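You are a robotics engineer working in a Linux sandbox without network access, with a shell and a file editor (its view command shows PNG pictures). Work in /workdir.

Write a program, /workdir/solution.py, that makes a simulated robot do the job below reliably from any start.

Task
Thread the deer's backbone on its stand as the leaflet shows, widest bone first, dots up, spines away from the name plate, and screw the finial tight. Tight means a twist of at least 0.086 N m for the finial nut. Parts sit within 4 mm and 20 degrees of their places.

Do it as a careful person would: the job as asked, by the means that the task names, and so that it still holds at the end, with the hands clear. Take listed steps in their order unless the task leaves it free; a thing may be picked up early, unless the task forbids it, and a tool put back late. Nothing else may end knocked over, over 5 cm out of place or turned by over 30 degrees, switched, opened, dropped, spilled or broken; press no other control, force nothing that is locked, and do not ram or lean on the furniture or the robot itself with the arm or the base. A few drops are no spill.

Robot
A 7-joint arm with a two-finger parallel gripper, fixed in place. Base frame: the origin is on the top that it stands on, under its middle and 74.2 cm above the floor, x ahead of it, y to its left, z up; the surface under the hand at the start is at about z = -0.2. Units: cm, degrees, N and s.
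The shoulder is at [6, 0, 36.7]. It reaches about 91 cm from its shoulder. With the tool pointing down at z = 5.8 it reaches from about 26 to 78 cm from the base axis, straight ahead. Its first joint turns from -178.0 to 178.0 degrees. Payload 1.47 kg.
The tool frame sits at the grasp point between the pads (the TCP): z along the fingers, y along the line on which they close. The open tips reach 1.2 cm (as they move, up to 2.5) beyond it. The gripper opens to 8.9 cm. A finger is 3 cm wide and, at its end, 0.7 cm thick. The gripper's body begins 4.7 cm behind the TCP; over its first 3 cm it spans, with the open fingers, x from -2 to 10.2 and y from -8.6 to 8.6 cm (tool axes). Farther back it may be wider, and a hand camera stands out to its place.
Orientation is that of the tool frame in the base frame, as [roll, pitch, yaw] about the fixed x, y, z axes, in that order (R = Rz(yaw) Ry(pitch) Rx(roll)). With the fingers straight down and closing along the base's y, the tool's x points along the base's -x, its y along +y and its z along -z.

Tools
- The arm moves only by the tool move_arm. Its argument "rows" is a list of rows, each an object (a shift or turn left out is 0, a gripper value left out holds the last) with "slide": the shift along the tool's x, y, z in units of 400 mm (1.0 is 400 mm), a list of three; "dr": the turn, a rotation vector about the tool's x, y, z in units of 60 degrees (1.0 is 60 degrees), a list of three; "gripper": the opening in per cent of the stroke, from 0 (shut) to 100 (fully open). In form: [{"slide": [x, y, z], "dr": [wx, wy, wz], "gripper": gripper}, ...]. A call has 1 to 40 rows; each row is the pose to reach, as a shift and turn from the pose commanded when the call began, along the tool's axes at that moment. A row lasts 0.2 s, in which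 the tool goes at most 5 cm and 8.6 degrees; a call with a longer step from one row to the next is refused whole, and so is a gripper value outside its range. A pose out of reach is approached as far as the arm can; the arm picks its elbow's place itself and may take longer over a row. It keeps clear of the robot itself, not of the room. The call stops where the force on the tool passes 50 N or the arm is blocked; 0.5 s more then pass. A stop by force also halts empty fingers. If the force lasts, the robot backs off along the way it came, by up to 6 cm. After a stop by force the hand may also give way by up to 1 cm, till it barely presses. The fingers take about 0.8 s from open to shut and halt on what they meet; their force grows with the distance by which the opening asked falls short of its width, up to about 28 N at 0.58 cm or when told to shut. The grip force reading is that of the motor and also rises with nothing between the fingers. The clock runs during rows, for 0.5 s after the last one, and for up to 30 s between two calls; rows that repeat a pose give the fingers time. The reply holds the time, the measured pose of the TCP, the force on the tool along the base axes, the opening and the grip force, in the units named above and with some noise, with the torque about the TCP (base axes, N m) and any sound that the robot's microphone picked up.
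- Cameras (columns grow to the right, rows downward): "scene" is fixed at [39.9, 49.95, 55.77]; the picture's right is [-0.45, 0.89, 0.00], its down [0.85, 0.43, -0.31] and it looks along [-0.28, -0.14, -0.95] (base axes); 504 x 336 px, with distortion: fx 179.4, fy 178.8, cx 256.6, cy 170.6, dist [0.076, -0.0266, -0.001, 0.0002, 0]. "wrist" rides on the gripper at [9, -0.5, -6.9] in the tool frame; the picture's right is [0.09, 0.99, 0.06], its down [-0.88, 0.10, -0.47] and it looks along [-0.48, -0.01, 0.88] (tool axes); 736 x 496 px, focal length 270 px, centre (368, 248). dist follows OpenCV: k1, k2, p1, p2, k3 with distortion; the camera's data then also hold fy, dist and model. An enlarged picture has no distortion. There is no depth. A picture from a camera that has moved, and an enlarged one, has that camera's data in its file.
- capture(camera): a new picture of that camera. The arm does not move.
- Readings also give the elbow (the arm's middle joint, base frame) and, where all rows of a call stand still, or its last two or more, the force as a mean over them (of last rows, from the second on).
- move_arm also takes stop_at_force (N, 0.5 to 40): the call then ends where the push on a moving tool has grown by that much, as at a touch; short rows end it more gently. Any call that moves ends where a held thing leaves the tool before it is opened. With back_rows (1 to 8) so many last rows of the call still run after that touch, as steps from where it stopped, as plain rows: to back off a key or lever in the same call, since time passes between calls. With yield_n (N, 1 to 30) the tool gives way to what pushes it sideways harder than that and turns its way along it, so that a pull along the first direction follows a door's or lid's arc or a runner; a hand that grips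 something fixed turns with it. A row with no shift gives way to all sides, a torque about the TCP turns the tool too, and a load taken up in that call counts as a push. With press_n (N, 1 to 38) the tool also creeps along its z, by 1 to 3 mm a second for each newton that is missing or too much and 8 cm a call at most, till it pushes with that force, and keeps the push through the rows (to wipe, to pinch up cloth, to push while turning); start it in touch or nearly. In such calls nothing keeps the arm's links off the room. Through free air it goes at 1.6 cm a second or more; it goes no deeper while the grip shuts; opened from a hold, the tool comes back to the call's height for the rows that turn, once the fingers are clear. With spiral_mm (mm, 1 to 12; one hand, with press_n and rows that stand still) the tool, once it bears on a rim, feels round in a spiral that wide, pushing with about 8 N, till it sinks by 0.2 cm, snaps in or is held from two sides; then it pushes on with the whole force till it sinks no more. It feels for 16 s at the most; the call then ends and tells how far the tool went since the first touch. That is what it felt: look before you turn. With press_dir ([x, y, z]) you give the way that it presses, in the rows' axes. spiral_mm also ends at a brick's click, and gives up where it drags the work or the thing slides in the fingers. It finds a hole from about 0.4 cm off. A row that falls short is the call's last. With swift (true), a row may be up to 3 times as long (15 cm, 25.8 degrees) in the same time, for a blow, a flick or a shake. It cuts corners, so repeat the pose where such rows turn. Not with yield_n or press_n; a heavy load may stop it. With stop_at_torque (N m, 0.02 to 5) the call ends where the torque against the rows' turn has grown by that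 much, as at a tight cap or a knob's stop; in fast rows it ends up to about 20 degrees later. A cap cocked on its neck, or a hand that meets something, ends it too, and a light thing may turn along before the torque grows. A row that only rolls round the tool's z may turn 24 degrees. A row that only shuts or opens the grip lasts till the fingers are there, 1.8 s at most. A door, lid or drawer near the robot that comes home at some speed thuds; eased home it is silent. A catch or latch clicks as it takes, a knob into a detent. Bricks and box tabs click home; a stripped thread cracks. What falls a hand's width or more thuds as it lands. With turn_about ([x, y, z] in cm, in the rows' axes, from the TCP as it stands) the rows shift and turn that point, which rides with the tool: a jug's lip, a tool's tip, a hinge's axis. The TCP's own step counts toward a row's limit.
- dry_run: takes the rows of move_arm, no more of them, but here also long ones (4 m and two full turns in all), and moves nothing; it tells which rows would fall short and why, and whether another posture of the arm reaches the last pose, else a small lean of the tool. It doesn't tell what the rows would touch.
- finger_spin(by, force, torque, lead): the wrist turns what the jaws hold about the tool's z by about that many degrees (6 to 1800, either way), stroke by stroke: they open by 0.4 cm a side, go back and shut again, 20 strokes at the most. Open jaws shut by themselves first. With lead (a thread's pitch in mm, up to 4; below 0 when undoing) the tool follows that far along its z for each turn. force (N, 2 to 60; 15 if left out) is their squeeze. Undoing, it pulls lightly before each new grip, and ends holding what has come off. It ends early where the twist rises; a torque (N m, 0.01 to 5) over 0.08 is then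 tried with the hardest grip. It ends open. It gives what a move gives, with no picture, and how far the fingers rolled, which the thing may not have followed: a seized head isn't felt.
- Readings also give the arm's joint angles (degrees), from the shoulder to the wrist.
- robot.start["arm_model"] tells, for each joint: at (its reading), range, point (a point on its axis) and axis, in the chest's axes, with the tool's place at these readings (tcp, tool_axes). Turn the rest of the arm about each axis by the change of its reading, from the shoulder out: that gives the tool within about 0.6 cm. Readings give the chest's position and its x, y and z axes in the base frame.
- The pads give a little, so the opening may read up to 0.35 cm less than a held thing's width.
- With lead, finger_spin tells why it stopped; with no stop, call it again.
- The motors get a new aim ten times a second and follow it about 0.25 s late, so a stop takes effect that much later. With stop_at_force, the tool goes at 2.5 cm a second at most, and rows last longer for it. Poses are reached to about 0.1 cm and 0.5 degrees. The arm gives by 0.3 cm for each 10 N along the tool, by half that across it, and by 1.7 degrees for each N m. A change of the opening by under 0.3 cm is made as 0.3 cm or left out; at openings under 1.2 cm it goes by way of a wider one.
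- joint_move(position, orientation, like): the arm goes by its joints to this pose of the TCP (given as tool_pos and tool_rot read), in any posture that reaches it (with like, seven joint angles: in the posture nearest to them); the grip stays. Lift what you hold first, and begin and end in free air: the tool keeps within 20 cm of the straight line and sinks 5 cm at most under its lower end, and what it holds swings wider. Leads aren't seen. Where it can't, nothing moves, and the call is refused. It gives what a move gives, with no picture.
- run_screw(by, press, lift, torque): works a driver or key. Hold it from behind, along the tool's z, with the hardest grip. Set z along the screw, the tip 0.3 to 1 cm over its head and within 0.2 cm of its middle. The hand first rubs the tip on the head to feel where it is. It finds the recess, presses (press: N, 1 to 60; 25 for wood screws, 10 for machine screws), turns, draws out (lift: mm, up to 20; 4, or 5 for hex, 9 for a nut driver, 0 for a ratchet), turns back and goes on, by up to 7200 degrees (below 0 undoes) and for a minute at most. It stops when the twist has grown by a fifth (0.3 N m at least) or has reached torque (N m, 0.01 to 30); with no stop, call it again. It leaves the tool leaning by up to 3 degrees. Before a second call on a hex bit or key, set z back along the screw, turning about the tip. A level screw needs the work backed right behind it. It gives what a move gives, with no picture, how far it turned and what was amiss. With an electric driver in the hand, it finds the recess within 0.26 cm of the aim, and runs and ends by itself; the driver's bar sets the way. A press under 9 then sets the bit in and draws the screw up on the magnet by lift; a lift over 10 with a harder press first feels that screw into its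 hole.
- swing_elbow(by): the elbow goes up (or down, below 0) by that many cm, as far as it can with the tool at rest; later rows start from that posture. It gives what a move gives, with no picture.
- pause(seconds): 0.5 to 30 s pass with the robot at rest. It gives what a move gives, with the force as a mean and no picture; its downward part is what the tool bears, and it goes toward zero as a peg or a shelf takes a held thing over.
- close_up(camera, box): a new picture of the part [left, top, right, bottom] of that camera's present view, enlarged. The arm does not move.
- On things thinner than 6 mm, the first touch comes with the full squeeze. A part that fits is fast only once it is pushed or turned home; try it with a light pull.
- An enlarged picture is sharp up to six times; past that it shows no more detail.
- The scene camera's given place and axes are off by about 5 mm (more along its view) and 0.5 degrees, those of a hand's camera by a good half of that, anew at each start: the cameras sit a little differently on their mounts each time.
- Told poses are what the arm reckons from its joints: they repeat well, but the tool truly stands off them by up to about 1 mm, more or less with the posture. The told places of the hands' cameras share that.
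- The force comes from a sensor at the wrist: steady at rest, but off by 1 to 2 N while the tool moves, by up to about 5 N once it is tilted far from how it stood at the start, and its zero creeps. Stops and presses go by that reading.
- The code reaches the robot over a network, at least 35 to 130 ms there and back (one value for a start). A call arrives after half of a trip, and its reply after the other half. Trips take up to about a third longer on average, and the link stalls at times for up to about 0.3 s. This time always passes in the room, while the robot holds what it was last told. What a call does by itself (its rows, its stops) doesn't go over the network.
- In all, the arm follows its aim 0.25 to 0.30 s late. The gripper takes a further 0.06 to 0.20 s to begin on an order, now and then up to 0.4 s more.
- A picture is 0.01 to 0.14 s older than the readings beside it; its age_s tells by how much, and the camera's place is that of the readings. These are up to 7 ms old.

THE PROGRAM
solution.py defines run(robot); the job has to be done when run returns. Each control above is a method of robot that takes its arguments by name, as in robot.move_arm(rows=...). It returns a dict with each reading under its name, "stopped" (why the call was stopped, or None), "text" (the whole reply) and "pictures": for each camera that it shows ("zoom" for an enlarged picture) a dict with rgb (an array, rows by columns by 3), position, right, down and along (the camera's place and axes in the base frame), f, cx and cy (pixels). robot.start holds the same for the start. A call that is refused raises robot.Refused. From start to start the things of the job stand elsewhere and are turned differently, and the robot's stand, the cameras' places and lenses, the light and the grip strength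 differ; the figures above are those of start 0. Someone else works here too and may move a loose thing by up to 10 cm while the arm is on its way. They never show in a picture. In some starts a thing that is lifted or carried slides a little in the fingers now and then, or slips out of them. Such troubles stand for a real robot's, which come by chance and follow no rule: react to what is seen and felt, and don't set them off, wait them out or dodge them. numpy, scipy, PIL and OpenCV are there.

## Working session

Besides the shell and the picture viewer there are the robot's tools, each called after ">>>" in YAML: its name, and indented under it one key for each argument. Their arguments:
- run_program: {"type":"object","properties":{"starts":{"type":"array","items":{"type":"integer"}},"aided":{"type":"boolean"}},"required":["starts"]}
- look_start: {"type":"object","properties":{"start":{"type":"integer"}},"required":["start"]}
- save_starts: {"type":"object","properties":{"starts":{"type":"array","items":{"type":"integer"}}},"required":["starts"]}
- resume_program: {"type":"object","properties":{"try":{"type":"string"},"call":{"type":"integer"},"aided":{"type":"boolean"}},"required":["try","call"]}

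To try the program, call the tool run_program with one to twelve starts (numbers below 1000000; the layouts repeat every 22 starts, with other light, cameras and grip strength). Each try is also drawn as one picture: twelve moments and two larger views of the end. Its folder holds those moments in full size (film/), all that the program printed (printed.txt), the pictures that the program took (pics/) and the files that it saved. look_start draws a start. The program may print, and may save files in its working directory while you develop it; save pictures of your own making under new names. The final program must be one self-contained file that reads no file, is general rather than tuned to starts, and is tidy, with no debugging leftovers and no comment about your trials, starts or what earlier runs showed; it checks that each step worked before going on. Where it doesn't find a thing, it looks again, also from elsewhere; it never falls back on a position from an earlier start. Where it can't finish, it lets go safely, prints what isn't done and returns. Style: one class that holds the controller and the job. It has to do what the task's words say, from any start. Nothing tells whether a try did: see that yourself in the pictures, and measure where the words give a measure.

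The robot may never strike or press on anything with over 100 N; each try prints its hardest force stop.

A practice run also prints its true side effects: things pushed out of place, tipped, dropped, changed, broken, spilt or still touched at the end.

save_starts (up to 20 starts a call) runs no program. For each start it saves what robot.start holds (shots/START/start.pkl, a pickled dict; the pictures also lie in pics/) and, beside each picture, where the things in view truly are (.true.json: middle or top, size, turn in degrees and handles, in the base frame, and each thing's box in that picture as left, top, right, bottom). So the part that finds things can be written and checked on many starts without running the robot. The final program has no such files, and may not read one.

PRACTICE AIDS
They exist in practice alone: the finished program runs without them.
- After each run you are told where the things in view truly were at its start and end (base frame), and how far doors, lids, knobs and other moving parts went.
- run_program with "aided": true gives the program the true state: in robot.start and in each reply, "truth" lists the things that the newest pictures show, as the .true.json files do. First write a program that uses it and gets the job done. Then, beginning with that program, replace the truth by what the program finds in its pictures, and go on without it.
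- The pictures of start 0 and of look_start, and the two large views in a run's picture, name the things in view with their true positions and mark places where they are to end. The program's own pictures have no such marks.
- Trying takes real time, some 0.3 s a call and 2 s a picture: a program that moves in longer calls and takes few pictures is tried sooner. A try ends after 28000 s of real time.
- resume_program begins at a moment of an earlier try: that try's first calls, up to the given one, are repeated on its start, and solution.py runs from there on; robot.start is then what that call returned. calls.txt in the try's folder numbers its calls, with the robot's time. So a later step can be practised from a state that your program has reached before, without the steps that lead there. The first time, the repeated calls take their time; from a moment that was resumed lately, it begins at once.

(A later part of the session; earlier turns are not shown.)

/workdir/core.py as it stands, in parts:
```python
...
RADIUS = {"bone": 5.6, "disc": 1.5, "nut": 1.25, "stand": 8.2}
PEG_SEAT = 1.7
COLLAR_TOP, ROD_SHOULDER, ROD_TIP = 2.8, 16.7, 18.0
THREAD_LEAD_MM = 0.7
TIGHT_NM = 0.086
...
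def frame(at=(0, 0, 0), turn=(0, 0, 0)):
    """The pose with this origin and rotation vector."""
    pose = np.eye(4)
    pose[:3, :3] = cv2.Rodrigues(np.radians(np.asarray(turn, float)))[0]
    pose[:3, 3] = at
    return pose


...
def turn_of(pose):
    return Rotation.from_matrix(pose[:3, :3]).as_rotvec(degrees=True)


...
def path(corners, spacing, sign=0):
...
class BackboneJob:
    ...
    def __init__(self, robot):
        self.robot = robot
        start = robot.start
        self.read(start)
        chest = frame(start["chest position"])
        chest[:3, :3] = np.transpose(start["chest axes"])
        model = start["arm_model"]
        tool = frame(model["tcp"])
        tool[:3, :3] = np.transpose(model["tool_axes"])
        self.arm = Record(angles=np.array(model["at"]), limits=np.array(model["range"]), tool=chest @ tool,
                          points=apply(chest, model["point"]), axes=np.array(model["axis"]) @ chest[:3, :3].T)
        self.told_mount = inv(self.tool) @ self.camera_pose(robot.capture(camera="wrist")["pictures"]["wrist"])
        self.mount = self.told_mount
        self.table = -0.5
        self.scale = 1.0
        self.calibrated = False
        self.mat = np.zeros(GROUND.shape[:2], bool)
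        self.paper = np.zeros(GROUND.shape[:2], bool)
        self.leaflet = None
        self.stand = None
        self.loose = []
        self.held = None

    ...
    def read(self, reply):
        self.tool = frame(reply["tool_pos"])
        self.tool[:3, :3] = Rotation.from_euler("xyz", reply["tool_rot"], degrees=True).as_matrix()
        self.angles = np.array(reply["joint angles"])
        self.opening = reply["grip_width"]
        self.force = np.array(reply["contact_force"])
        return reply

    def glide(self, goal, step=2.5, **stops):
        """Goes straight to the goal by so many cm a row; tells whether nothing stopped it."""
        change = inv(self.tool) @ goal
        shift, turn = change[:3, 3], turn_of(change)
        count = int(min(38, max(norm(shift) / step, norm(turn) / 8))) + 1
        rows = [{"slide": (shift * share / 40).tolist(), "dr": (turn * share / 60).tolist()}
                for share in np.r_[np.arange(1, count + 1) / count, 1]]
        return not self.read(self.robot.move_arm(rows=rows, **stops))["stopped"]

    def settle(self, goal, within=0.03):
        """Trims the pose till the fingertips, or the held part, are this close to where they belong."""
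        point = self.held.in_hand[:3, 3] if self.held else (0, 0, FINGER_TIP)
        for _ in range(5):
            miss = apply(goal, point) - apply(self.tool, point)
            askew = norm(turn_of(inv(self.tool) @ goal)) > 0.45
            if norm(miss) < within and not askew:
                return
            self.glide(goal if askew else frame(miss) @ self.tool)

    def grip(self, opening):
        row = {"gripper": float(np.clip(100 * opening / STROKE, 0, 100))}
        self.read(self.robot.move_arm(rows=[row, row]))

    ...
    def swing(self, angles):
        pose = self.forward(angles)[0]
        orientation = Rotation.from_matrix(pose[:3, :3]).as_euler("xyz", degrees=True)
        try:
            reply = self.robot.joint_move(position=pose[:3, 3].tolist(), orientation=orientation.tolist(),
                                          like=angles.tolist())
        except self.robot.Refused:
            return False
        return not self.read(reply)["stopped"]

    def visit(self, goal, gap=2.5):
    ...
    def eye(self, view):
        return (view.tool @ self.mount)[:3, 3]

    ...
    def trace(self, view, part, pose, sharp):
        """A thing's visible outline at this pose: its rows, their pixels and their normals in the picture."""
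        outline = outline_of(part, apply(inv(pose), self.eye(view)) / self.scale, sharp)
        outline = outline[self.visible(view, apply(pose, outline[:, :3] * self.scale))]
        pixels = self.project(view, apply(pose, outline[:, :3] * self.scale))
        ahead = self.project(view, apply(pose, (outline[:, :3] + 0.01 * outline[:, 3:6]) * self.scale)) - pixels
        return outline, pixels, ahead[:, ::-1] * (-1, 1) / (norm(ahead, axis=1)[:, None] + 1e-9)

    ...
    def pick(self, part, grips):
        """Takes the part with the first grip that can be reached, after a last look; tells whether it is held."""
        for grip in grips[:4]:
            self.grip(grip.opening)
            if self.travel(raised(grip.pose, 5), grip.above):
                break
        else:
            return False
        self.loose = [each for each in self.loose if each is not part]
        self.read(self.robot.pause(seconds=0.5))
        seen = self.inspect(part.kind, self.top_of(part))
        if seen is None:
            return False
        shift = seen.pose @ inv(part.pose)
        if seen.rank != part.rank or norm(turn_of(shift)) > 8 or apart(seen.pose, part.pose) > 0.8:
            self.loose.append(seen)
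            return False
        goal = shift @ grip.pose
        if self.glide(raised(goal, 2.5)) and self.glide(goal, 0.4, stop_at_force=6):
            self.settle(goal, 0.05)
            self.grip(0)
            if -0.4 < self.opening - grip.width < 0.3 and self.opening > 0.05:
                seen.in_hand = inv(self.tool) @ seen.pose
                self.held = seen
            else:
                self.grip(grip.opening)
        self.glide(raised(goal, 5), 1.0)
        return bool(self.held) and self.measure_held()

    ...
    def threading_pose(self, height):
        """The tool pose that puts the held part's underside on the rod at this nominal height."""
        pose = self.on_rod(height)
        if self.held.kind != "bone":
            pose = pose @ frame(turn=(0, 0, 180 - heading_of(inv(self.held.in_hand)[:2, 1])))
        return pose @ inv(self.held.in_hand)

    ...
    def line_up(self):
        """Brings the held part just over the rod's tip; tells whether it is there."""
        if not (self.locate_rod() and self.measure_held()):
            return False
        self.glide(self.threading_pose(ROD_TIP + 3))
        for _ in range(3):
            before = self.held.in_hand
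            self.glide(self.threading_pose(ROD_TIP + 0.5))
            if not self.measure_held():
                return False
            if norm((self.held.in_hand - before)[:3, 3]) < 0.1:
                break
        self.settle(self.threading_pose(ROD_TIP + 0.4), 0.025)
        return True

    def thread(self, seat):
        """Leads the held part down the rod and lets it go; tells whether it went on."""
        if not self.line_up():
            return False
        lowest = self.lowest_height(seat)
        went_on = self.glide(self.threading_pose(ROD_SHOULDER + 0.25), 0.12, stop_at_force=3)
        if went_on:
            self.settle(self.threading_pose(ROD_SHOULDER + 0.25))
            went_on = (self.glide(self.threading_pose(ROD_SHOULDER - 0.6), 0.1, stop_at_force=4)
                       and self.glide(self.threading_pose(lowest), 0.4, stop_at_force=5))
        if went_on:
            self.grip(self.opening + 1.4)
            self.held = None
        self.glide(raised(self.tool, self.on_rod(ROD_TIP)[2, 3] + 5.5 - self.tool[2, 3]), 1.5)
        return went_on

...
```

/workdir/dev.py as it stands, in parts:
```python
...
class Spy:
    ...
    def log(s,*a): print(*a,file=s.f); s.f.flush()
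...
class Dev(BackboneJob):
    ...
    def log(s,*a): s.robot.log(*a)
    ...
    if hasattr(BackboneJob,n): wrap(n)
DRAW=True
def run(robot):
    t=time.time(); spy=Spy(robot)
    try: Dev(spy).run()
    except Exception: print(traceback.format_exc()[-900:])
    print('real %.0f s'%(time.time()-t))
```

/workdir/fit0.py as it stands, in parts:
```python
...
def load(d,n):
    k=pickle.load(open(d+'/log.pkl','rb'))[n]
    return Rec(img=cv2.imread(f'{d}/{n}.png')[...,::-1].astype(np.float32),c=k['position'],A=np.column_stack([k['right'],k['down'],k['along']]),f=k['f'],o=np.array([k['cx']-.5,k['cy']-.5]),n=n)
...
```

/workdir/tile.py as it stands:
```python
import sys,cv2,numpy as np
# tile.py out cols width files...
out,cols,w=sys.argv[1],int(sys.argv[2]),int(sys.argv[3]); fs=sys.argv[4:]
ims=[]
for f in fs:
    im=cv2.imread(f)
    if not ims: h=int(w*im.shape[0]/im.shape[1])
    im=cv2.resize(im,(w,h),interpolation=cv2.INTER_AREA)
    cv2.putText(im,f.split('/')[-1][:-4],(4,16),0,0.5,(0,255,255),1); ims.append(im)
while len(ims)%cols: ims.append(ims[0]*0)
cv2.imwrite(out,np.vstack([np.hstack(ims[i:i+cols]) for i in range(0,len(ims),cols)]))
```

```bash
cd /workdir && sed -n 85,102p runs/007_start14/calls.txt | cut -c1-200; cat xlib.py | head -60
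cat > solution.py <<'EOF'
import numpy as np
from scipy.spatial.transform import Rotation as R
np.set_printoptions(precision=3,suppress=True,linewidth=200)
def run(robot):
    print(list(robot.start.keys()))
    def T(r):
        t=np.eye(4); t[:3,3]=r['tool_pos']; t[:3,:3]=R.from_euler('xyz',r['tool_rot'],degrees=True).as_matrix(); return t
    T0=T(robot.start); cum=np.zeros(3)
    def mv(d,n=1,**k):
        nonlocal cum
        r=robot.move_arm(rows=[{'slide':(np.array(d)/40).tolist()}]*n,**k); cum=cum+d
        e=np.linalg.inv(T0)@T(r)
        print(d,n,'cum',cum,'got',e[:3,3],'err',e[:3,3]-cum,R.from_matrix(e[:3,:3]).as_rotvec(degrees=True).round(2),r['joint angles'])
    for i in range(3): mv([0,0,0])
    for i in range(10): mv([0.02,0,0])
    for i in range(10): mv([-0.02,0,0])
    for i in range(6): mv([0,0.05,0])
    for i in range(3): mv([0,-0.1,0])
    for i in range(3):
        mv([0,0,-0.5]); mv([0,0,0.5])
    for i in range(3):
        mv([0,0,-0.5],5); mv([0,0,0.5],5)
    for i in range(3): mv([0,0,0],5)
    for i in range(3):
        r=robot.pause(seconds=1); print((np.linalg.inv(T0)@T(r))[:3,3])
EOF
```

```text
85 97.5 s move_arm
86 97.6 s close_up
87 99.2 s move_arm
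88 101.5 s joint_move
89 102.9 s joint_move
90 104.0 s pause
91 104.1 s close_up
92 105.3 s move_arm
93 107.6 s move_arm
94 108.6 s move_arm
95 109.6 s move_arm
96 110.7 s move_arm
97 111.7 s move_arm
98 112.7 s move_arm
99 114.1 s move_arm
100 116.1 s move_arm
101 116.2 s close_up
102 117.4 s joint_move
import numpy as np, cv2, time, pickle
from scipy.spatial.transform import Rotation as Rot
np.set_printoptions(precision=3,suppress=True,linewidth=200)
def unit(v): v=np.asarray(v,float); return v/np.linalg.norm(v)
def tool(az,tilt=0.0):
    """az: heading (deg) of -x_tool; tilt>0: fingers lean toward that heading (camera goes... )"""
    a=np.radians(az); f=np.array([np.cos(a),np.sin(a),0]); t=np.radians(tilt)
    z=f*np.sin(t)+np.array([0,0,-np.cos(t)]); x=-f*np.cos(t)+np.array([0,0,-np.sin(t)])
    return np.column_stack([x,np.cross(z,x),z])
class X:
    def __init__(s,robot):
        s.r=robot; s.take(robot.start); s.truth=robot.start.get('truth')
        w=robot.capture(camera='wrist')['pictures']['wrist']; s.f=w['f']
        s.cp=s.R.T@(w['position']-s.p); s.cR=s.R.T@np.column_stack([w['right'],w['down'],w['along']])
        s.scene=robot.start['pictures'].get('scene') or robot.capture(camera='scene')['pictures']['scene']
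        s.log={}
    def take(s,r):
        s.last=r; s.p=np.array(r['tool_pos']); s.R=Rot.from_euler('xyz',r['tool_rot'],degrees=True).as_matrix(); return r
    def T(s,n): return [t for t in s.truth if n in t['name']]
    def go(s,p=None,R=None,g=None,step=4.0,hold=0,**kw):
        p=s.p if p is None else np.asarray(p,float); R=s.R if R is None else R
        d=s.R.T@(p-s.p); w=Rot.from_matrix(s.R.T@R).as_rotvec(degrees=True)
        n=int(max(1,np.ceil(np.linalg.norm(d)/step),np.ceil(np.linalg.norm(w)/8)))
        rows=[dict(slide=list(d*k/n/40),dr=list(w*k/n/60)) for k in list(range(1,n+1))+[n]*hold]
        if g is not None:
            for r in rows: r['gripper']=g
        r=s.take(s.r.move_arm(rows=rows,**kw))
        print('go',p,'err',s.p-p,'rot %.2f'%np.degrees(Rot.from_matrix(s.R.T@R).magnitude()),r['stopped'],'F',r['contact_force'],'w',r['grip_width'],r['grip_force'],'q',r['joint angles'],'t',r['clock'])
        return r
    def zoom(s,name,pt,half,cam='wrist'):
        if cam=='wrist':
            c=s.p+s.R@s.cp; A=s.R@s.cR; v=A.T@(np.asarray(pt)-c); f=s.f; W,H=736,496; u=np.array([368,248])+f*v[:2]/v[2]
        else:
            k=s.scene; A=np.column_stack([k['right'],k['down'],k['along']]); v=A.T@(np.asarray(pt)-k['position']); f=k['f']; W,H=504,336
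            u=np.array([k['cx'],k['cy']])+f*v[:2]/v[2]
        h=min(f*half/v[2],H/2); wd=h*W/H
        u=np.clip(u,[wd,h],[W-wd,H-h])
        r=s.r.close_up(camera=cam,box=[float(x) for x in(u[0]-wd,u[1]-h,u[0]+wd,u[1]+h)])
        return s.save(name,r['pictures']['zoom'])
    def cap(s,name,cam='wrist'):
        return s.save(name,s.r.capture(camera=cam)['pictures'][cam])
    def save(s,name,p):
        cv2.imwrite(name+'.png',p['rgb'][...,::-1]); s.log[name]=dict({k:v for k,v in p.items() if k!='rgb'},tp=s.p,tR=s.R); pickle.dump(s.log,open('log.pkl','wb')); return p
    def lookat(s,pt,az,tilt,dist):
        R=tool(az,tilt); s.go(np.asarray(pt)-R@s.cR[:,2]*dist-R@s.cp,R)
def rotm(v): return cv2.Rodrigues(np.asarray(v,float))[0]
def rotv(R): return Rot.from_matrix(R).as_rotvec()
class Kin:
    def __init__(s,start):
        m=start['arm_model']; C=np.array(start['chest axes']).T; c=np.array(start['chest position'])
        s.at=np.array(m['at']); s.rng=np.array(m['range']); s.pt=np.array(m['point'])@C.T+c; s.ax=np.array(m['axis'])@C.T
        s.ax/=np.linalg.norm(s.ax,axis=1)[:,None]
        s.tcp=C@m['tcp']+c; s.R0=C@np.array(m['tool_axes']).T
    def fk(s,q):
        R=np.eye(3); t=np.zeros(3); P=[];A=[]
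        for p,a,d in zip(s.pt,s.ax,np.radians(q-s.at)):
            P.append(R@p+t); A.append(R@a); J=rotm(a*d); t=t+R@(p-J@p); R=R@J
        return R@s.tcp+t,R@s.R0,np.array(P),np.array(A)
    def ik(s,p,R):
        w=p-R[:,2]*24.7; az=np.degrees(np.arctan2(w[1],w[0]-6))
```

>>> resume_program:
  try: "007_start14"
  call: 90

```text
start 14: the program ran to its end; ended at 155 s after 50 calls; force stops 0; side effects: none; picture: runs/008_start14/film.png
truly, at the start (base frame, cm): red-dotted vertebra middle [73.4, 18.0, 0.5], turned 64.0 degrees; felt disc middle [36.9, -15.8, 1.4], turned -139.0 degrees; orange-dotted vertebra middle [16.9, -19.7, 0.5], turned -55.0 degrees; felt disc middle [33.3, -18.9, 1.4], turned -139.0 degrees; yellow-dotted vertebra middle [35.5, 14.5, 0.5], turned 89.0 degrees; felt disc middle [29.7, -22.1, 1.4], turned -139.0 degrees; green-dotted vertebra middle [60.6, 36.2, 0.5], turned 16.0 degrees; felt disc middle [26.0, -25.3, 1.4], turned -139.0 degrees; blue-dotted vertebra middle [49.1, 20.8, 0.5], turned -138.0 degrees; felt disc middle [22.4, -28.5, 1.4], turned -139.0 degrees; purple-dotted vertebra middle [61.1, 10.4, 0.5], turned 111.0 degrees; finial nut middle [37.3, -4.8, 0.6], turned 47.0 degrees; backbone stand middle [43.6, 3.1, 8.0], turned -143.0 degrees
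truly, at the end (base frame, cm): red-dotted vertebra middle [44.4, 2.0, 3.3], turned -143.0 degrees; felt disc middle [36.9, -15.8, 1.4], turned -139.0 degrees; orange-dotted vertebra middle [16.9, -19.7, 0.5], turned -55.0 degrees; felt disc middle [33.3, -18.9, 1.4], turned -139.0 degrees; yellow-dotted vertebra middle [35.5, 14.5, 0.5], turned 89.0 degrees; felt disc middle [29.7, -22.1, 1.4], turned -139.0 degrees; green-dotted vertebra middle [60.6, 36.2, 0.5], turned 16.0 degrees; felt disc middle [26.0, -25.3, 1.4], turned -139.0 degrees; blue-dotted vertebra middle [49.1, 20.8, 0.5], turned -138.0 degrees; felt disc middle [22.4, -28.5, 1.4], turned -139.0 degrees; purple-dotted vertebra middle [61.1, 10.4, 0.5], turned 111.0 degrees; disc board middle [29.7, -22.1, 0.8], turned -139.0 degrees; backbone leaflet middle [57.5, -19.3, 12.3], turned -147.0 degrees; backbone stand middle [43.6, 3.1, 8.0], turned -143.0 degrees
  0. -0.] [-61.4, 12.9, -0.2, 149.9, 43.5, 31.3, -147.0]
[0, -0.1, 0] 1 cum [-0. -0.  0.] got [-0.006 -0.049  0.073] err [-0.006 -0.049  0.073] [-0.  0. -0.] [-61.5, 12.7, -0.2, 150.2, 43.6, 31.3, -147.2]
[0, 0, -0.5] 1 cum [-0.  -0.  -0.5] got [-0.033  0.056 -0.563] err [-0.033  0.056 -0.063] [-0.1 -0.  -0. ] [-61.5, 11.7, -0.8, 150.2, 42.3, 32.1, -146.3]
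[0, 0, 0.5] 1 cum [-0. -0.  0.] got [-0.04   0.021  0.005] err [-0.04   0.021  0.005] [-0.  0. -0.] [-61.5, 12.7, -0.3, 150.1, 43.5, 31.4, -147.1]
[0, 0, -0.5] 1 cum [-0.  -0.  -0.5] got [-0.057  0.028 -0.465] err [-0.057  0.028  0.035] [-0.  0. -0.] [-61.5, 11.9, -0.8, 150.2, 42.5, 32.1, -146.4]
[0, 0, 0.5] 1 cum [-0. -0.  0.] got [-0.01   0.021  0.007] err [-0.01   0.021  0.007] [-0.  0. -0.] [-61.4, 12.7, -0.3, 150.1, 43.4, 31.4, -147.0]
[0, 0, -0.5] 1 cum [-0.  -0.  -0.5] got [-0.01  -0.    -0.468] err [-0.01  -0.     0.032] [-0.  0. -0.] [-61.4, 11.8, -0.8, 150.3, 42.5, 32.0, -146.4]
[0, 0, 0.5] 1 cum [-0. -0.  0.] got [-0.017  0.042  0.004] err [-0.017  0.042  0.004] [-0.  0. -0.] [-61.4, 12.7, -0.4, 150.1, 43.5, 31.4, -147.1]
[0, 0, -0.5] 5 cum [-0.  -0.  -0.5] got [ 0.027 -0.014 -0.485] err [ 0.027 -0.014  0.015] [-0.  0. -0.] [-61.4, 11.7, -0.8, 150.3, 42.5, 32.1, -146.4]
[0, 0, 0.5] 5 cum [-0. -0.  0.] got [-0.054 -0.     0.021] err [-0.054 -0.     0.021] [-0.  0. -0.] [-61.4, 12.7, -0.4, 150.1, 43.6, 31.4, -147.2]
[0, 0, -0.5] 5 cum [-0.  -0.  -0.5] got [-0.027  0.014 -0.464] err [-0.027  0.014  0.036] [-0.  0. -0.] [-61.4, 11.8, -0.8, 150.2, 42.5, 32.1, -146.4]
[0, 0, 0.5] 5 cum [-0. -0.  0.] got [-0.01   0.021  0.007] err [-0.01   0.021  0.007] [-0.  0. -0.] [-61.3, 12.7, -0.4, 150.1, 43.5, 31.4, -147.1]
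[0, 0, -0.5] 5 cum [-0.  -0.  -0.5] got [-0.006 -0.014 -0.477] err [-0.006 -0.014  0.023] [-0.  0. -0.] [-61.3, 11.7, -0.9, 150.3, 42.5, 32.1, -146.4]
[0, 0, 0.5] 5 cum [-0. -0.  0.] got [ 0.009 -0.014  0.015] err [ 0.009 -0.014  0.015] [-0.  0. -0.] [-61.3, 12.7, -0.5, 150.2, 43.6, 31.4, -147.2]
[0, 0, 0] 5 cum [-0. -0.  0.] got [ 0.009 -0.014  0.015] err [ 0.009 -0.014  0.015] [-0.  0. -0.] [-61.3, 12.7, -0.5, 150.1, 43.6, 31.4, -147.2]
[0, 0, 0] 5 cum [-0. -0.  0.] got [ 0.009 -0.014  0.015] err [ 0.009 -0.014  0.015] [-0.  0. -0.] [-61.3, 12.7, -0.5, 150.1, 43.6, 31.4, -147.2]
[0, 0, 0] 5 cum [-0. -0.  0.] got [ 0.009 -0.014  0.015] err [ 0.009 -0.014  0.015] [-0.  0. -0.] [-61.3, 12.7, -0.5, 150.1, 43.6, 31.4, -147.2]
[ 0.009 -0.014  0.015]
[ 0.009 -0.014  0.015]
[ 0.009 -0.014  0.015]
```

```bash
cd /workdir && head -34 runs/008_start14/printed.txt | cut -c1-200
```

```text
['stopped', 'text', 'clock', 'tool_pos', 'tool_rot', 'contact_force', 'mean force', 'torque', 'grip_width', 'grip_force', 'joint angles', 'elbow', 'chest position', 'chest axes', 'pictures', 'arm_mode
[0, 0, 0] 1 cum [0. 0. 0.] got [-0.  0.  0.] err [-0.  0.  0.] [-0.  0. -0.] [-61.5, 12.6, -0.2, 150.2, 43.5, 31.3, -147.1]
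[0, 0, 0] 1 cum [0. 0. 0.] got [-0.  0.  0.] err [-0.  0.  0.] [-0.  0. -0.] [-61.5, 12.6, -0.2, 150.2, 43.5, 31.3, -147.1]
[0, 0, 0] 1 cum [0. 0. 0.] got [-0.  0.  0.] err [-0.  0.  0.] [-0.  0. -0.] [-61.5, 12.6, -0.2, 150.2, 43.5, 31.3, -147.1]
[0.02, 0, 0] 1 cum [0.02 0.   0.  ] got [ 0.007 -0.007  0.003] err [-0.013 -0.007  0.003] [-0.  0. -0.] [-61.5, 12.6, -0.2, 150.2, 43.5, 31.3, -147.1]
[0.02, 0, 0] 1 cum [0.04 0.   0.  ] got [-0.  0.  0.] err [-0.04  0.    0.  ] [-0.  0. -0.] [-61.5, 12.6, -0.2, 150.2, 43.5, 31.3, -147.1]
[0.02, 0, 0] 1 cum [0.06 0.   0.  ] got [-0.  0.  0.] err [-0.06  0.    0.  ] [-0.  0. -0.] [-61.5, 12.6, -0.2, 150.2, 43.5, 31.3, -147.1]
[0.02, 0, 0] 1 cum [0.08 0.   0.  ] got [-0.  0.  0.] err [-0.08  0.    0.  ] [-0.  0. -0.] [-61.5, 12.6, -0.2, 150.2, 43.5, 31.3, -147.1]
[0.02, 0, 0] 1 cum [0.1 0.  0. ] got [0.075 0.057 0.041] err [-0.025  0.057  0.041] [-0.  0. -0.] [-61.4, 12.7, -0.1, 150.1, 43.6, 31.3, -147.0]
[0.02, 0, 0] 1 cum [0.12 0.   0.  ] got [0.065 0.05  0.048] err [-0.055  0.05   0.048] [-0.  0. -0.] [-61.4, 12.7, -0.1, 150.1, 43.5, 31.3, -147.0]
[0.02, 0, 0] 1 cum [0.14 0.   0.  ] got [ 0.146 -0.028  0.091] err [ 0.006 -0.028  0.091] [-0.  0. -0.] [-61.4, 12.6, -0.1, 150.3, 43.7, 31.2, -147.0]
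[0.02, 0, 0] 1 cum [0.16 0.   0.  ] got [ 0.133 -0.014  0.086] err [-0.027 -0.014  0.086] [-0.  0. -0.] [-61.4, 12.6, -0.1, 150.3, 43.7, 31.2, -147.0]
[0.02, 0, 0] 1 cum [0.18 0.   0.  ] got [ 0.127 -0.021  0.083] err [-0.053 -0.021  0.083] [-0.  0. -0.] [-61.4, 12.6, -0.1, 150.3, 43.7, 31.2, -147.0]
[0.02, 0, 0] 1 cum [0.2 0.  0. ] got [ 0.191  0.    -0.02 ] err [-0.009  0.    -0.02 ] [-0.  0. -0.] [-61.3, 12.4, -0.1, 150.3, 43.5, 31.3, -146.8]
[-0.02, 0, 0] 1 cum [0.18 0.   0.  ] got [ 0.187 -0.014 -0.011] err [ 0.007 -0.014 -0.011] [-0.  0. -0.] [-61.3, 12.4, -0.1, 150.3, 43.5, 31.3, -146.8]
[-0.02, 0, 0] 1 cum [0.16 0.   0.  ] got [ 0.191  0.    -0.02 ] err [ 0.031  0.    -0.02 ] [-0.  0. -0.] [-61.3, 12.4, -0.1, 150.3, 43.5, 31.3, -146.8]
[-0.02, 0, 0] 1 cum [0.14 0.   0.  ] got [ 0.191  0.    -0.02 ] err [ 0.051  0.    -0.02 ] [-0.  0. -0.] [-61.3, 12.4, -0.1, 150.3, 43.5, 31.3, -146.8]
[-0.02, 0, 0] 1 cum [0.12 0.   0.  ] got [ 0.191  0.    -0.02 ] err [ 0.071  0.    -0.02 ] [-0.  0. -0.] [-61.3, 12.4, -0.1, 150.3, 43.5, 31.3, -146.8]
[-0.02, 0, 0] 1 cum [0.1 0.  0. ] got [0.068 0.05  0.038] err [-0.032  0.05   0.038] [-0.  0. -0.] [-61.4, 12.7, -0.1, 150.1, 43.6, 31.3, -147.0]
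[-0.02, 0, 0] 1 cum [0.08 0.   0.  ] got [0.082 0.036 0.044] err [0.002 0.036 0.044] [-0.  0. -0.] [-61.4, 12.7, -0.1, 150.1, 43.6, 31.3, -147.0]
[-0.02, 0, 0] 1 cum [0.06 0.   0.  ] got [0.075 0.043 0.041] err [0.015 0.043 0.041] [-0.  0. -0.] [-61.4, 12.7, -0.1, 150.1, 43.6, 31.3, -147.0]
[-0.02, 0, 0] 1 cum [0.04 0.   0.  ] got [-0.011 -0.028  0.028] err [-0.051 -0.028  0.028] [-0.  0. -0.] [-61.5, 12.7, -0.2, 150.2, 43.6, 31.3, -147.1]
[-0.02, 0, 0] 1 cum [0.02 0.   0.  ] got [-0.011 -0.028  0.028] err [-0.031 -0.028  0.028] [-0.  0. -0.] [-61.5, 12.7, -0.2, 150.2, 43.6, 31.3, -147.1]
[-0.02, 0, 0] 1 cum [-0.  0.  0.] got [-0.011 -0.028  0.028] err [-0.011 -0.028  0.028] [-0.  0. -0.] [-61.5, 12.7, -0.2, 150.2, 43.6, 31.3, -147.1]
[0, 0.05, 0] 1 cum [-0.    0.05  0.  ] got [-0.064  0.056  0.007] err [-0.064  0.006  0.007] [-0.  0. -0.] [-61.5, 12.8, -0.3, 150.0, 43.4, 31.4, -147.1]
[0, 0.05, 0] 1 cum [-0.   0.1  0. ] got [0.008 0.12  0.036] err [0.008 0.02  0.036] [-0.  0. -0.] [-61.4, 12.9, -0.2, 149.9, 43.5, 31.3, -147.0]
[0, 0.05, 0] 1 cum [-0.    0.15  0.  ] got [0.002 0.113 0.033] err [ 0.002 -0.037  0.033] [-0.  0. -0.] [-61.4, 12.9, -0.2, 149.9, 43.5, 31.3, -147.0]
[0, 0.05, 0] 1 cum [-0.   0.2  0. ] got [-0.101  0.191  0.003] err [-0.101 -0.009  0.003] [-0.  0. -0.] [-61.5, 13.0, -0.3, 149.7, 43.4, 31.4, -147.0]
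[0, 0.05, 0] 1 cum [-0.    0.25  0.  ] got [-0.01   0.269  0.061] err [-0.01   0.019  0.061] [-0.  0. -0.] [-61.4, 13.0, -0.2, 149.7, 43.4, 31.4, -146.9]
[0, 0.05, 0] 1 cum [-0.   0.3  0. ] got [-0.016  0.262  0.058] err [-0.016 -0.038  0.058] [-0.  0. -0.] [-61.4, 13.0, -0.2, 149.7, 43.4, 31.4, -146.9]
[0, -0.1, 0] 1 cum [-0.   0.2  0. ] got [-0.016  0.262  0.058] err [-0.016  0.062  0.058] [-0.  0. -0.] [-61.4, 13.0, -0.2, 149.7, 43.4, 31.4, -146.9]
[0, -0.1, 0] 1 cum [-0.   0.1  0. ] got [-0.023  0.113  0.056] err [-0.023  0.013  0.056] [-0.  0. -0.] [-61.4, 12.9, -0.2, 149.9, 43.5, 31.3, -147.0]
[0, -0.1, 0] 1 cum [-0. -0.  0.] got [-0.006 -0.049  0.073] err [-0.006 -0.049  0.073] [-0.  0. -0.] [-61.5, 12.7, -0.2, 150.2, 43.6, 31.3, -147.2]
[0, 0, -0.5] 1 cum [-0.  -0.  -0.5] got [-0.033  0.056 -0.563] err [-0.033  0.056 -0.063] [-0.1 -0.  -0. ] [-61.5, 11.7, -0.8, 150.2, 42.3, 32.1, -146.3]
```

```bash
cd /workdir
cat > solution.py <<'EOF'
import numpy as np, time, cv2, os
from scipy.spatial.transform import Rotation as R
np.set_printoptions(precision=3,suppress=True,linewidth=200)
def run(robot):
    print(os.getcwd(), os.path.exists('/workdir/core.py'))
    Rm=R.from_euler('xyz',robot.start['tool_rot'],degrees=True).as_matrix()
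    k=0
    def pic(tag):
        nonlocal k
        r=robot.close_up(camera='wrist',box=[368-110,248-10,368+110,248+138]); im=r['pictures']['zoom']['rgb'][...,::-1].copy()
        im=np.uint8(255*(im/255.)**0.6); cv2.putText(im,tag,(10,60),0,1,(0,255,255),2); cv2.imwrite(f'e{k:02d}.jpg',im); k+=1
        print('    ',tag,[(t['name'][:6],t.get('middle',t.get('centre'))) for t in r['truth'] if 'disc' in t['name']])
    def up(z,n=3):
        t=time.time(); d=Rm.T@[0,0,z]
        r=robot.move_arm(rows=[{'slide':(d*(i+1)/n/40).tolist()} for i in range(n)]+[{'slide':(d/40).tolist()}]*2); print('up',z,r['tool_pos'],r['mean force'],r['grip_width'],r['grip_force'],'%.1fs'%(time.time()-t))
    def g(w):
        t=time.time(); r=robot.move_arm(rows=[{'gripper':100*w/8.88}]*2); print('grip',w,r['grip_width'],r['grip_force'],r['mean force'],'%.1fs'%(time.time()-t))
    pic('open')
    for w in (2.72,2.6):
        g(w); pic(f'g{w}'); up(0.7); pic('0.7'); up(1.3); pic('2'); up(-2,8); g(4.2)
EOF
```

```text
(no output)
```

>>> resume_program:
  try: "007_start14"
  call: 98
  aided: true

```text
start 14: the program ran to its end; ended at 131 s after 17 calls; force stops 0; side effects: none; picture: runs/009_start14/film.png
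truly, at the start (base frame, cm): red-dotted vertebra middle [73.4, 18.0, 0.5], turned 64.0 degrees; felt disc middle [36.9, -15.8, 1.4], turned -139.0 degrees; orange-dotted vertebra middle [16.9, -19.7, 0.5], turned -55.0 degrees; felt disc middle [33.3, -18.9, 1.4], turned -139.0 degrees; yellow-dotted vertebra middle [35.5, 14.5, 0.5], turned 89.0 degrees; felt disc middle [29.7, -22.1, 1.4], turned -139.0 degrees; green-dotted vertebra middle [60.6, 36.2, 0.5], turned 16.0 degrees; felt disc middle [26.0, -25.3, 1.4], turned -139.0 degrees; blue-dotted vertebra middle [49.1, 20.8, 0.5], turned -138.0 degrees; felt disc middle [22.4, -28.5, 1.4], turned -139.0 degrees; purple-dotted vertebra middle [61.1, 10.4, 0.5], turned 111.0 degrees; finial nut middle [37.3, -4.8, 0.6], turned 47.0 degrees; backbone stand middle [43.6, 3.1, 8.0], turned -143.0 degrees
truly, at the end (base frame, cm): red-dotted vertebra middle [44.4, 2.0, 3.3], turned -143.0 degrees; orange-dotted vertebra middle [16.9, -19.7, 0.5], turned -55.0 degrees; felt disc middle [33.3, -19.0, 1.4], turned -139.0 degrees; felt disc middle [29.6, -22.1, 1.4], turned -139.0 degrees; felt disc middle [25.9, -25.3, 1.4], turned -138.0 degrees; felt disc middle [22.3, -28.4, 1.4], turned -139.0 degrees; purple-dotted vertebra middle [61.1, 10.4, 0.5], turned 111.0 degrees; disc board middle [29.6, -22.1, 0.8], turned -139.0 degrees; backbone leaflet middle [57.5, -19.3, 12.3], turned -147.0 degrees; backbone stand middle [43.6, 3.1, 8.0], turned -143.0 degrees
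/workdir/runs/009_start14 True
     open [('felt d', [36.9, -15.8, 1.4]), ('felt d', [33.3, -18.9, 1.4]), ('felt d', [29.7, -22.1, 1.4]), ('felt d', [26.0, -25.3, 1.4]), ('felt d', [22.4, -28.5, 1.4]), ('disc b', [29.7, -22.1, 0.8])]
grip 2.72 2.77 1.8 [0.95, 0.31, -0.33] 0.9s
     g2.72 [('felt d', [36.9, -15.8, 1.4]), ('felt d', [33.3, -18.9, 1.4]), ('felt d', [29.7, -22.1, 1.4]), ('felt d', [26.0, -25.3, 1.6]), ('felt d', [22.4, -28.5, 1.4]), ('disc b', [29.7, -22.1, 0.8])]
up 0.7 [24.99, -26.27, 4.02] [0.82, 0.41, -0.31] 2.74 0.2 1.3s
     0.7 [('felt d', [36.9, -15.8, 1.4]), ('felt d', [33.3, -18.9, 1.4]), ('felt d', [29.6, -22.1, 1.4]), ('felt d', [26.0, -25.3, 2.3]), ('felt d', [22.4, -28.5, 1.4]), ('disc b', [29.6, -22.1, 0.8])]
up 1.3 [24.96, -26.28, 5.37] [0.68, 0.67, -0.1] 2.74 0.8 1.3s
     2 [('felt d', [36.9, -15.8, 1.4]), ('felt d', [33.3, -18.9, 1.4]), ('felt d', [29.6, -22.1, 1.4]), ('felt d', [26.0, -25.3, 3.6]), ('felt d', [22.4, -28.5, 1.4]), ('disc b', [29.6, -22.1, 0.8])]
up -2 [24.97, -26.33, 3.35] [0.95, 0.35, -0.15] 2.74 0.1 2.4s
grip 4.2 4.21 0.0 [0.98, 0.28, -0.17] 1.3s
grip 2.6 2.59 0.2 [0.96, 0.32, -0.18] 2.1s
     g2.6 [('felt d', [36.9, -15.8, 1.4]), ('felt d', [33.3, -19.0, 1.4]), ('felt d', [29.7, -22.1, 1.4]), ('felt d', [26.0, -25.3, 1.7]), ('felt d', [22.4, -28.5, 1.4]), ('disc b', [29.7, -22.1, 0.8])]
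up 0.7 [24.99, -26.29, 4.01] [1.05, 0.75, -0.05] 2.59 0.3 3.1s
     0.7 [('felt d', [36.9, -15.8, 1.4]), ('felt d', [33.3, -18.9, 1.4]), ('felt d', [29.6, -22.1, 1.4]), ('felt d', [26.0, -25.3, 2.3]), ('felt d', [22.4, -28.5, 1.4]), ('disc b', [29.7, -22.1, 0.8])]
up 1.3 [24.96, -26.29, 5.31] [1.02, 0.33, -0.14] 2.59 0.2 1.3s
     2 [('felt d', [36.9, -15.8, 1.4]), ('felt d', [33.3, -18.9, 1.4]), ('felt d', [29.6, -22.1, 1.4]), ('felt d', [26.0, -25.3, 3.6]), ('felt d', [22.4, -28.5, 1.4]), ('disc b', [29.7, -22.1, 0.8])]
up -2 [24.93, -26.34, 3.35] [0.48, 0.74, 0.08] 2.59 0.2 3.8s
grip 4.2 4.21 0.0 [0.47, 0.74, 0.09] 2.5s
```

```bash
cd /workdir && python3 tile.py v/a.png 3 600 runs/009_start14/e0[0-6].jpg
```

```text
(no output)
```

View /workdir/v/a.png

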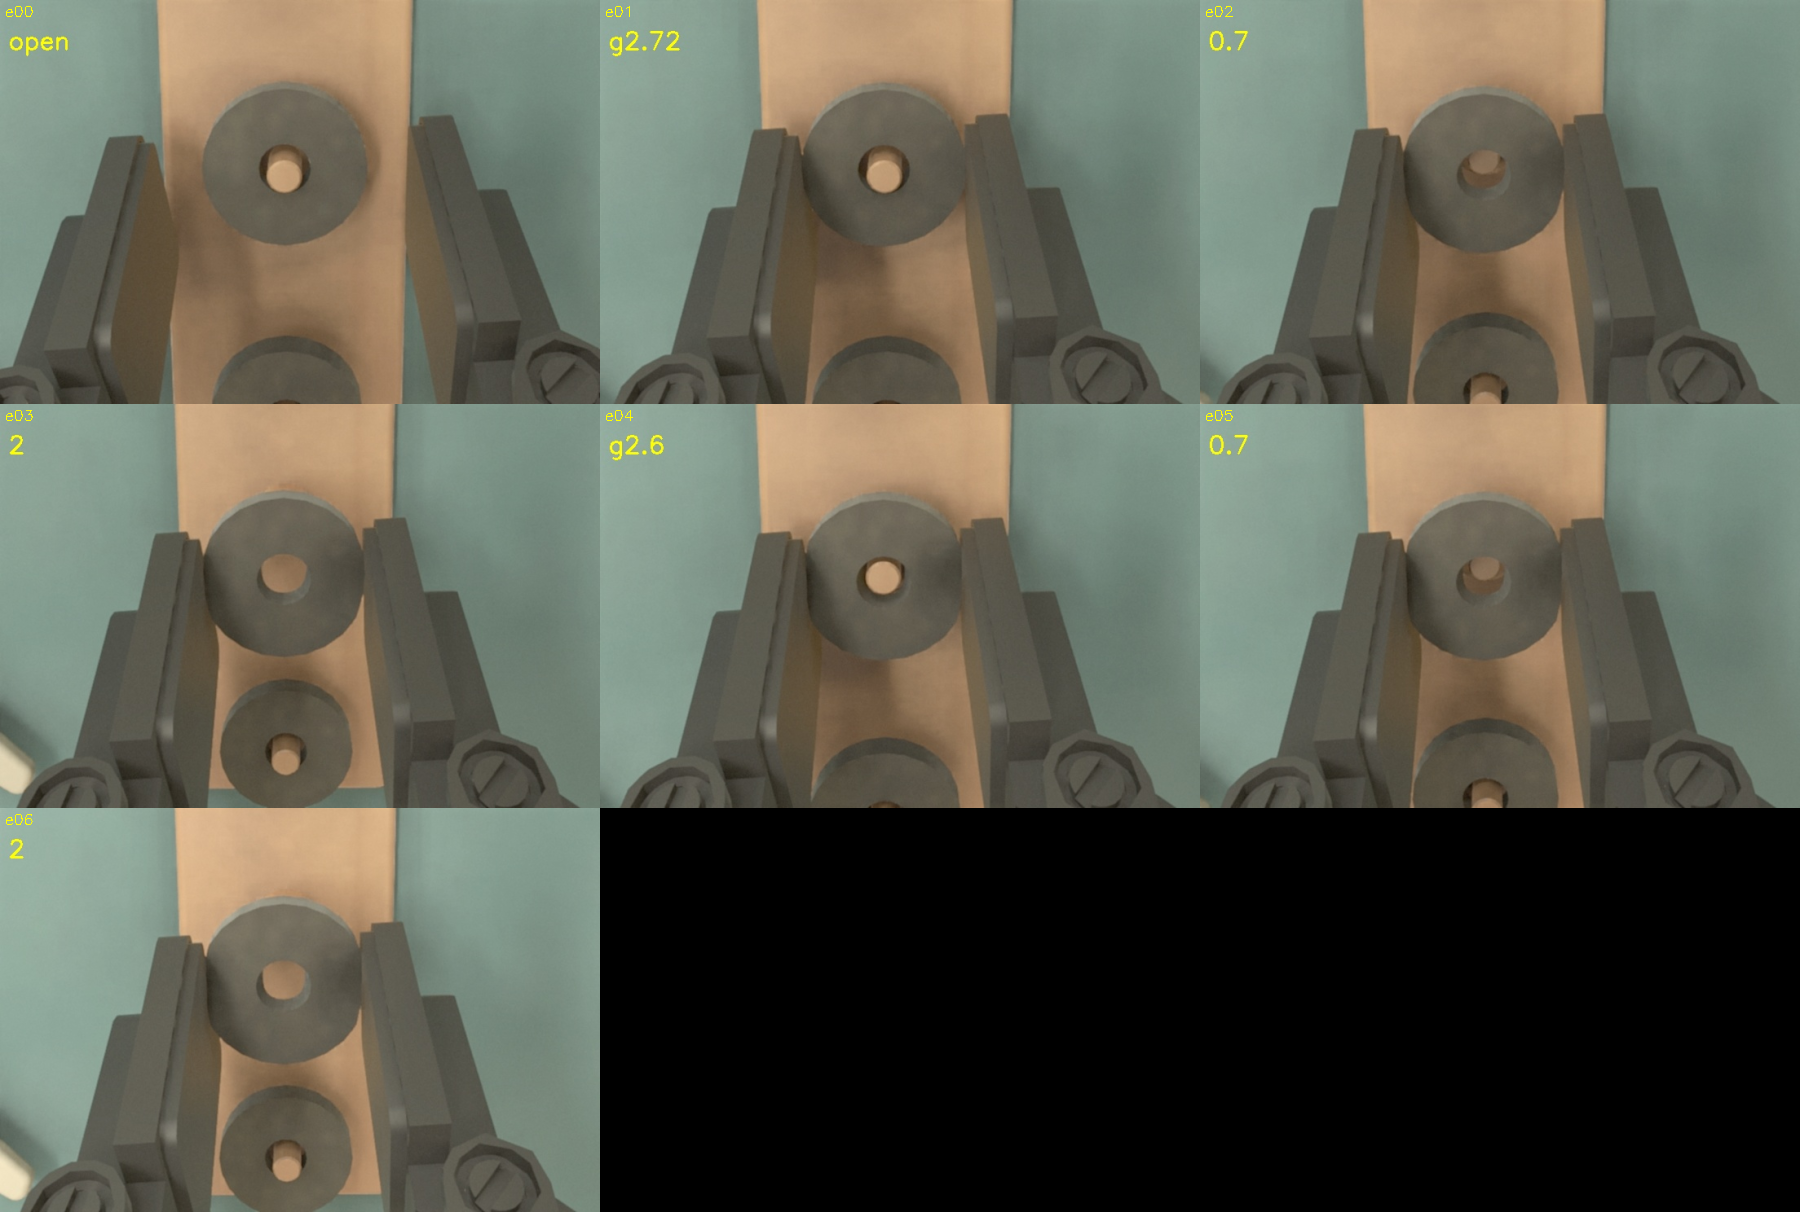

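```bash
cd /workdir
python3 - <<'EOF'
import re
s=open('core.py').read()
a=s.index('    def glide(self'); b=s.index('    def grip(self')
s=s[:a]+'''    def glide(self, goal, step=2.5, **stops):
        """Goes straight to the goal by so many cm a row; tells whether nothing stopped it."""
        change = inv(self.aim) @ goal
        shift, turn = change[:3, 3], turn_of(change)
        count = int(min(38, max(norm(shift) / step, norm(turn) / 8))) + 1
        rows = [{"slide": (shift * share / 40).tolist(), "dr": (turn * share / 60).tolist()}
                for share in np.r_[np.arange(1, count + 1) / count, 1]]
        return self.arrive(self.robot.move_arm(rows=rows, **stops), goal)

    def arrive(self, reply, goal):
        """Keeps track of the commanded pose, round which the measured one scatters; tells whether the move ran out."""
        stopped = self.read(reply)["stopped"]
        miss = inv(goal) @ self.tool
        share = 1 if stopped or norm(miss[:3, 3]) > 0.3 or norm(turn_of(miss)) > 1 else 0.2
        self.aim = goal @ frame(share * miss[:3, 3], share * turn_of(miss))
        return not stopped

'''+s[b:]
s=s.replace('''        except self.robot.Refused:
            return False
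        return not self.read(reply)["stopped"]
''','''        except self.robot.Refused:
            return False
        return self.arrive(reply, pose)
''')
s=s.replace('''        self.read(start)
        chest''','''        self.read(start)
        self.aim = self.tool
        chest''')
s=s.replace('''            self.settle(goal, 0.05)
            self.grip(0)
''','''            self.grip(grip.width - FELT_SQUEEZE if part.kind == "disc" else 0)
''')
s=s.replace('PEG_SEAT = 1.7\n','PEG_SEAT = 1.7\nFELT_SQUEEZE = 0.14\n')
s=s.replace('''        self.settle(self.threading_pose(ROD_TIP + 0.4), 0.025)
        return True''','''        return self.glide(self.threading_pose(ROD_TIP + 0.3))''')
a=s.index('        went_on = self.glide(self.threading_pose(ROD_SHOULDER + 0.25)'); b=s.index('        if went_on:\n            self.grip(self.opening + 1.4)')
s=s[:a]+'''        went_on = (self.glide(self.threading_pose(ROD_SHOULDER - 0.6), 0.12, stop_at_force=4)
                   and self.glide(self.threading_pose(lowest), 0.4, stop_at_force=5))
'''+s[b:]
open('core.py','w').write(s)

d=open('dev.py').read()
d=d.replace("DRAW=True\n",'''DRAW=True
RESUME=None
def stepwrap(name):
    inner=getattr(Dev,name)
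    def f(s,*a):
        s.k+=1
        if RESUME and s.k<RESUME[1]: return
        if RESUME and s.k==RESUME[1]: s.__dict__.update(pickle.load(open(f'/workdir/runs/{RESUME[0]}/state{s.k}.pkl','rb')))
        st={k:v for k,v in s.__dict__.items() if k!='robot'}
        if s.k>1:
            for p in s.loose+[s.stand]: p.view=None
            st['lens']=Record(**{**s.lens.__dict__,'image':np.zeros(s.lens.image.shape[:2]+(0,))})
            pickle.dump(st,open(f'state{s.k}.pkl','wb')); s.log(f'=== STEP {s.k} after call {s.robot.n}')
        return inner(s,*a)
    setattr(Dev,name,f)
for n in 'prepare add screw_finial'.split(): stepwrap(n)
''')
open('dev.py','w').write(d)
EOF
cat > build.sh <<'EOF'
#!/bin/bash
# build.sh [run step]
cd /workdir; cat core.py dev.py > solution.py
[ -n "$1" ] && echo "RESUME=('$1',$2)" >> solution.py && grep "=== STEP $2 " runs/$1/trace.txt
python3 -c "import solution"
EOF
chmod +x build.sh; ./build.sh; grep -n settle core.py
```

```text
(no output)
```

>>> run_program:
  starts: [14]

```text
start 14: the program ran to its end; ended at 142 s after 115 calls; force stops 0; side effects: none; picture: runs/010_start14/film.png
truly, at the start (base frame, cm): red-dotted vertebra middle [73.4, 18.0, 0.5], turned 64.0 degrees; felt disc middle [36.9, -15.8, 1.4], turned -139.0 degrees; orange-dotted vertebra middle [16.9, -19.7, 0.5], turned -55.0 degrees; felt disc middle [33.3, -18.9, 1.4], turned -139.0 degrees; yellow-dotted vertebra middle [35.5, 14.5, 0.5], turned 89.0 degrees; felt disc middle [29.7, -22.1, 1.4], turned -139.0 degrees; green-dotted vertebra middle [60.6, 36.2, 0.5], turned 16.0 degrees; felt disc middle [26.0, -25.3, 1.4], turned -139.0 degrees; blue-dotted vertebra middle [49.1, 20.8, 0.5], turned -138.0 degrees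; felt disc middle [22.4, -28.5, 1.4], turned -139.0 degrees; purple-dotted vertebra middle [61.1, 10.4, 0.5], turned 111.0 degrees; finial nut middle [37.3, -4.8, 0.6], turned 47.0 degrees; backbone stand middle [43.6, 3.1, 8.0], turned -143.0 degrees
truly, at the end (base frame, cm): red-dotted vertebra middle [44.4, 2.0, 3.3], turned -142.0 degrees; felt disc middle [36.0, -17.8, 1.7], turned 140.0 degrees; orange-dotted vertebra middle [16.9, -19.7, 0.5], turned -55.0 degrees; felt disc middle [32.9, -19.8, 1.4], turned -121.0 degrees; yellow-dotted vertebra middle [35.5, 14.5, 0.5], turned 89.0 degrees; felt disc middle [27.9, -25.1, 0.6], turned 89.0 degrees; green-dotted vertebra middle [60.6, 36.2, 0.5], turned 16.0 degrees; felt disc middle [43.6, 3.2, 4.4], turned -64.0 degrees; blue-dotted vertebra middle [49.1, 20.8, 0.5], turned -138.0 degrees; felt disc middle [22.4, -28.3, 1.5], turned -133.0 degrees; purple-dotted vertebra middle [61.1, 10.4, 0.5], turned 111.0 degrees; finial nut middle [37.3, -4.8, 0.6], turned 47.0 degrees; backbone stand middle [43.6, 3.1, 8.0], turned -143.0 degrees; backbone leaflet middle [57.5, -19.3, 12.3], turned -147.0 degrees; disc board middle [29.0, -22.7, 0.8], turned -143.0 degrees
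Stopped at bone 2: it could not be picked up. Not done: bone 2, felt disc 2, bone 3, felt disc 3, bone 4, felt disc 4, bone 5, felt disc 5, bone 6, the finial.
real 155 s
```

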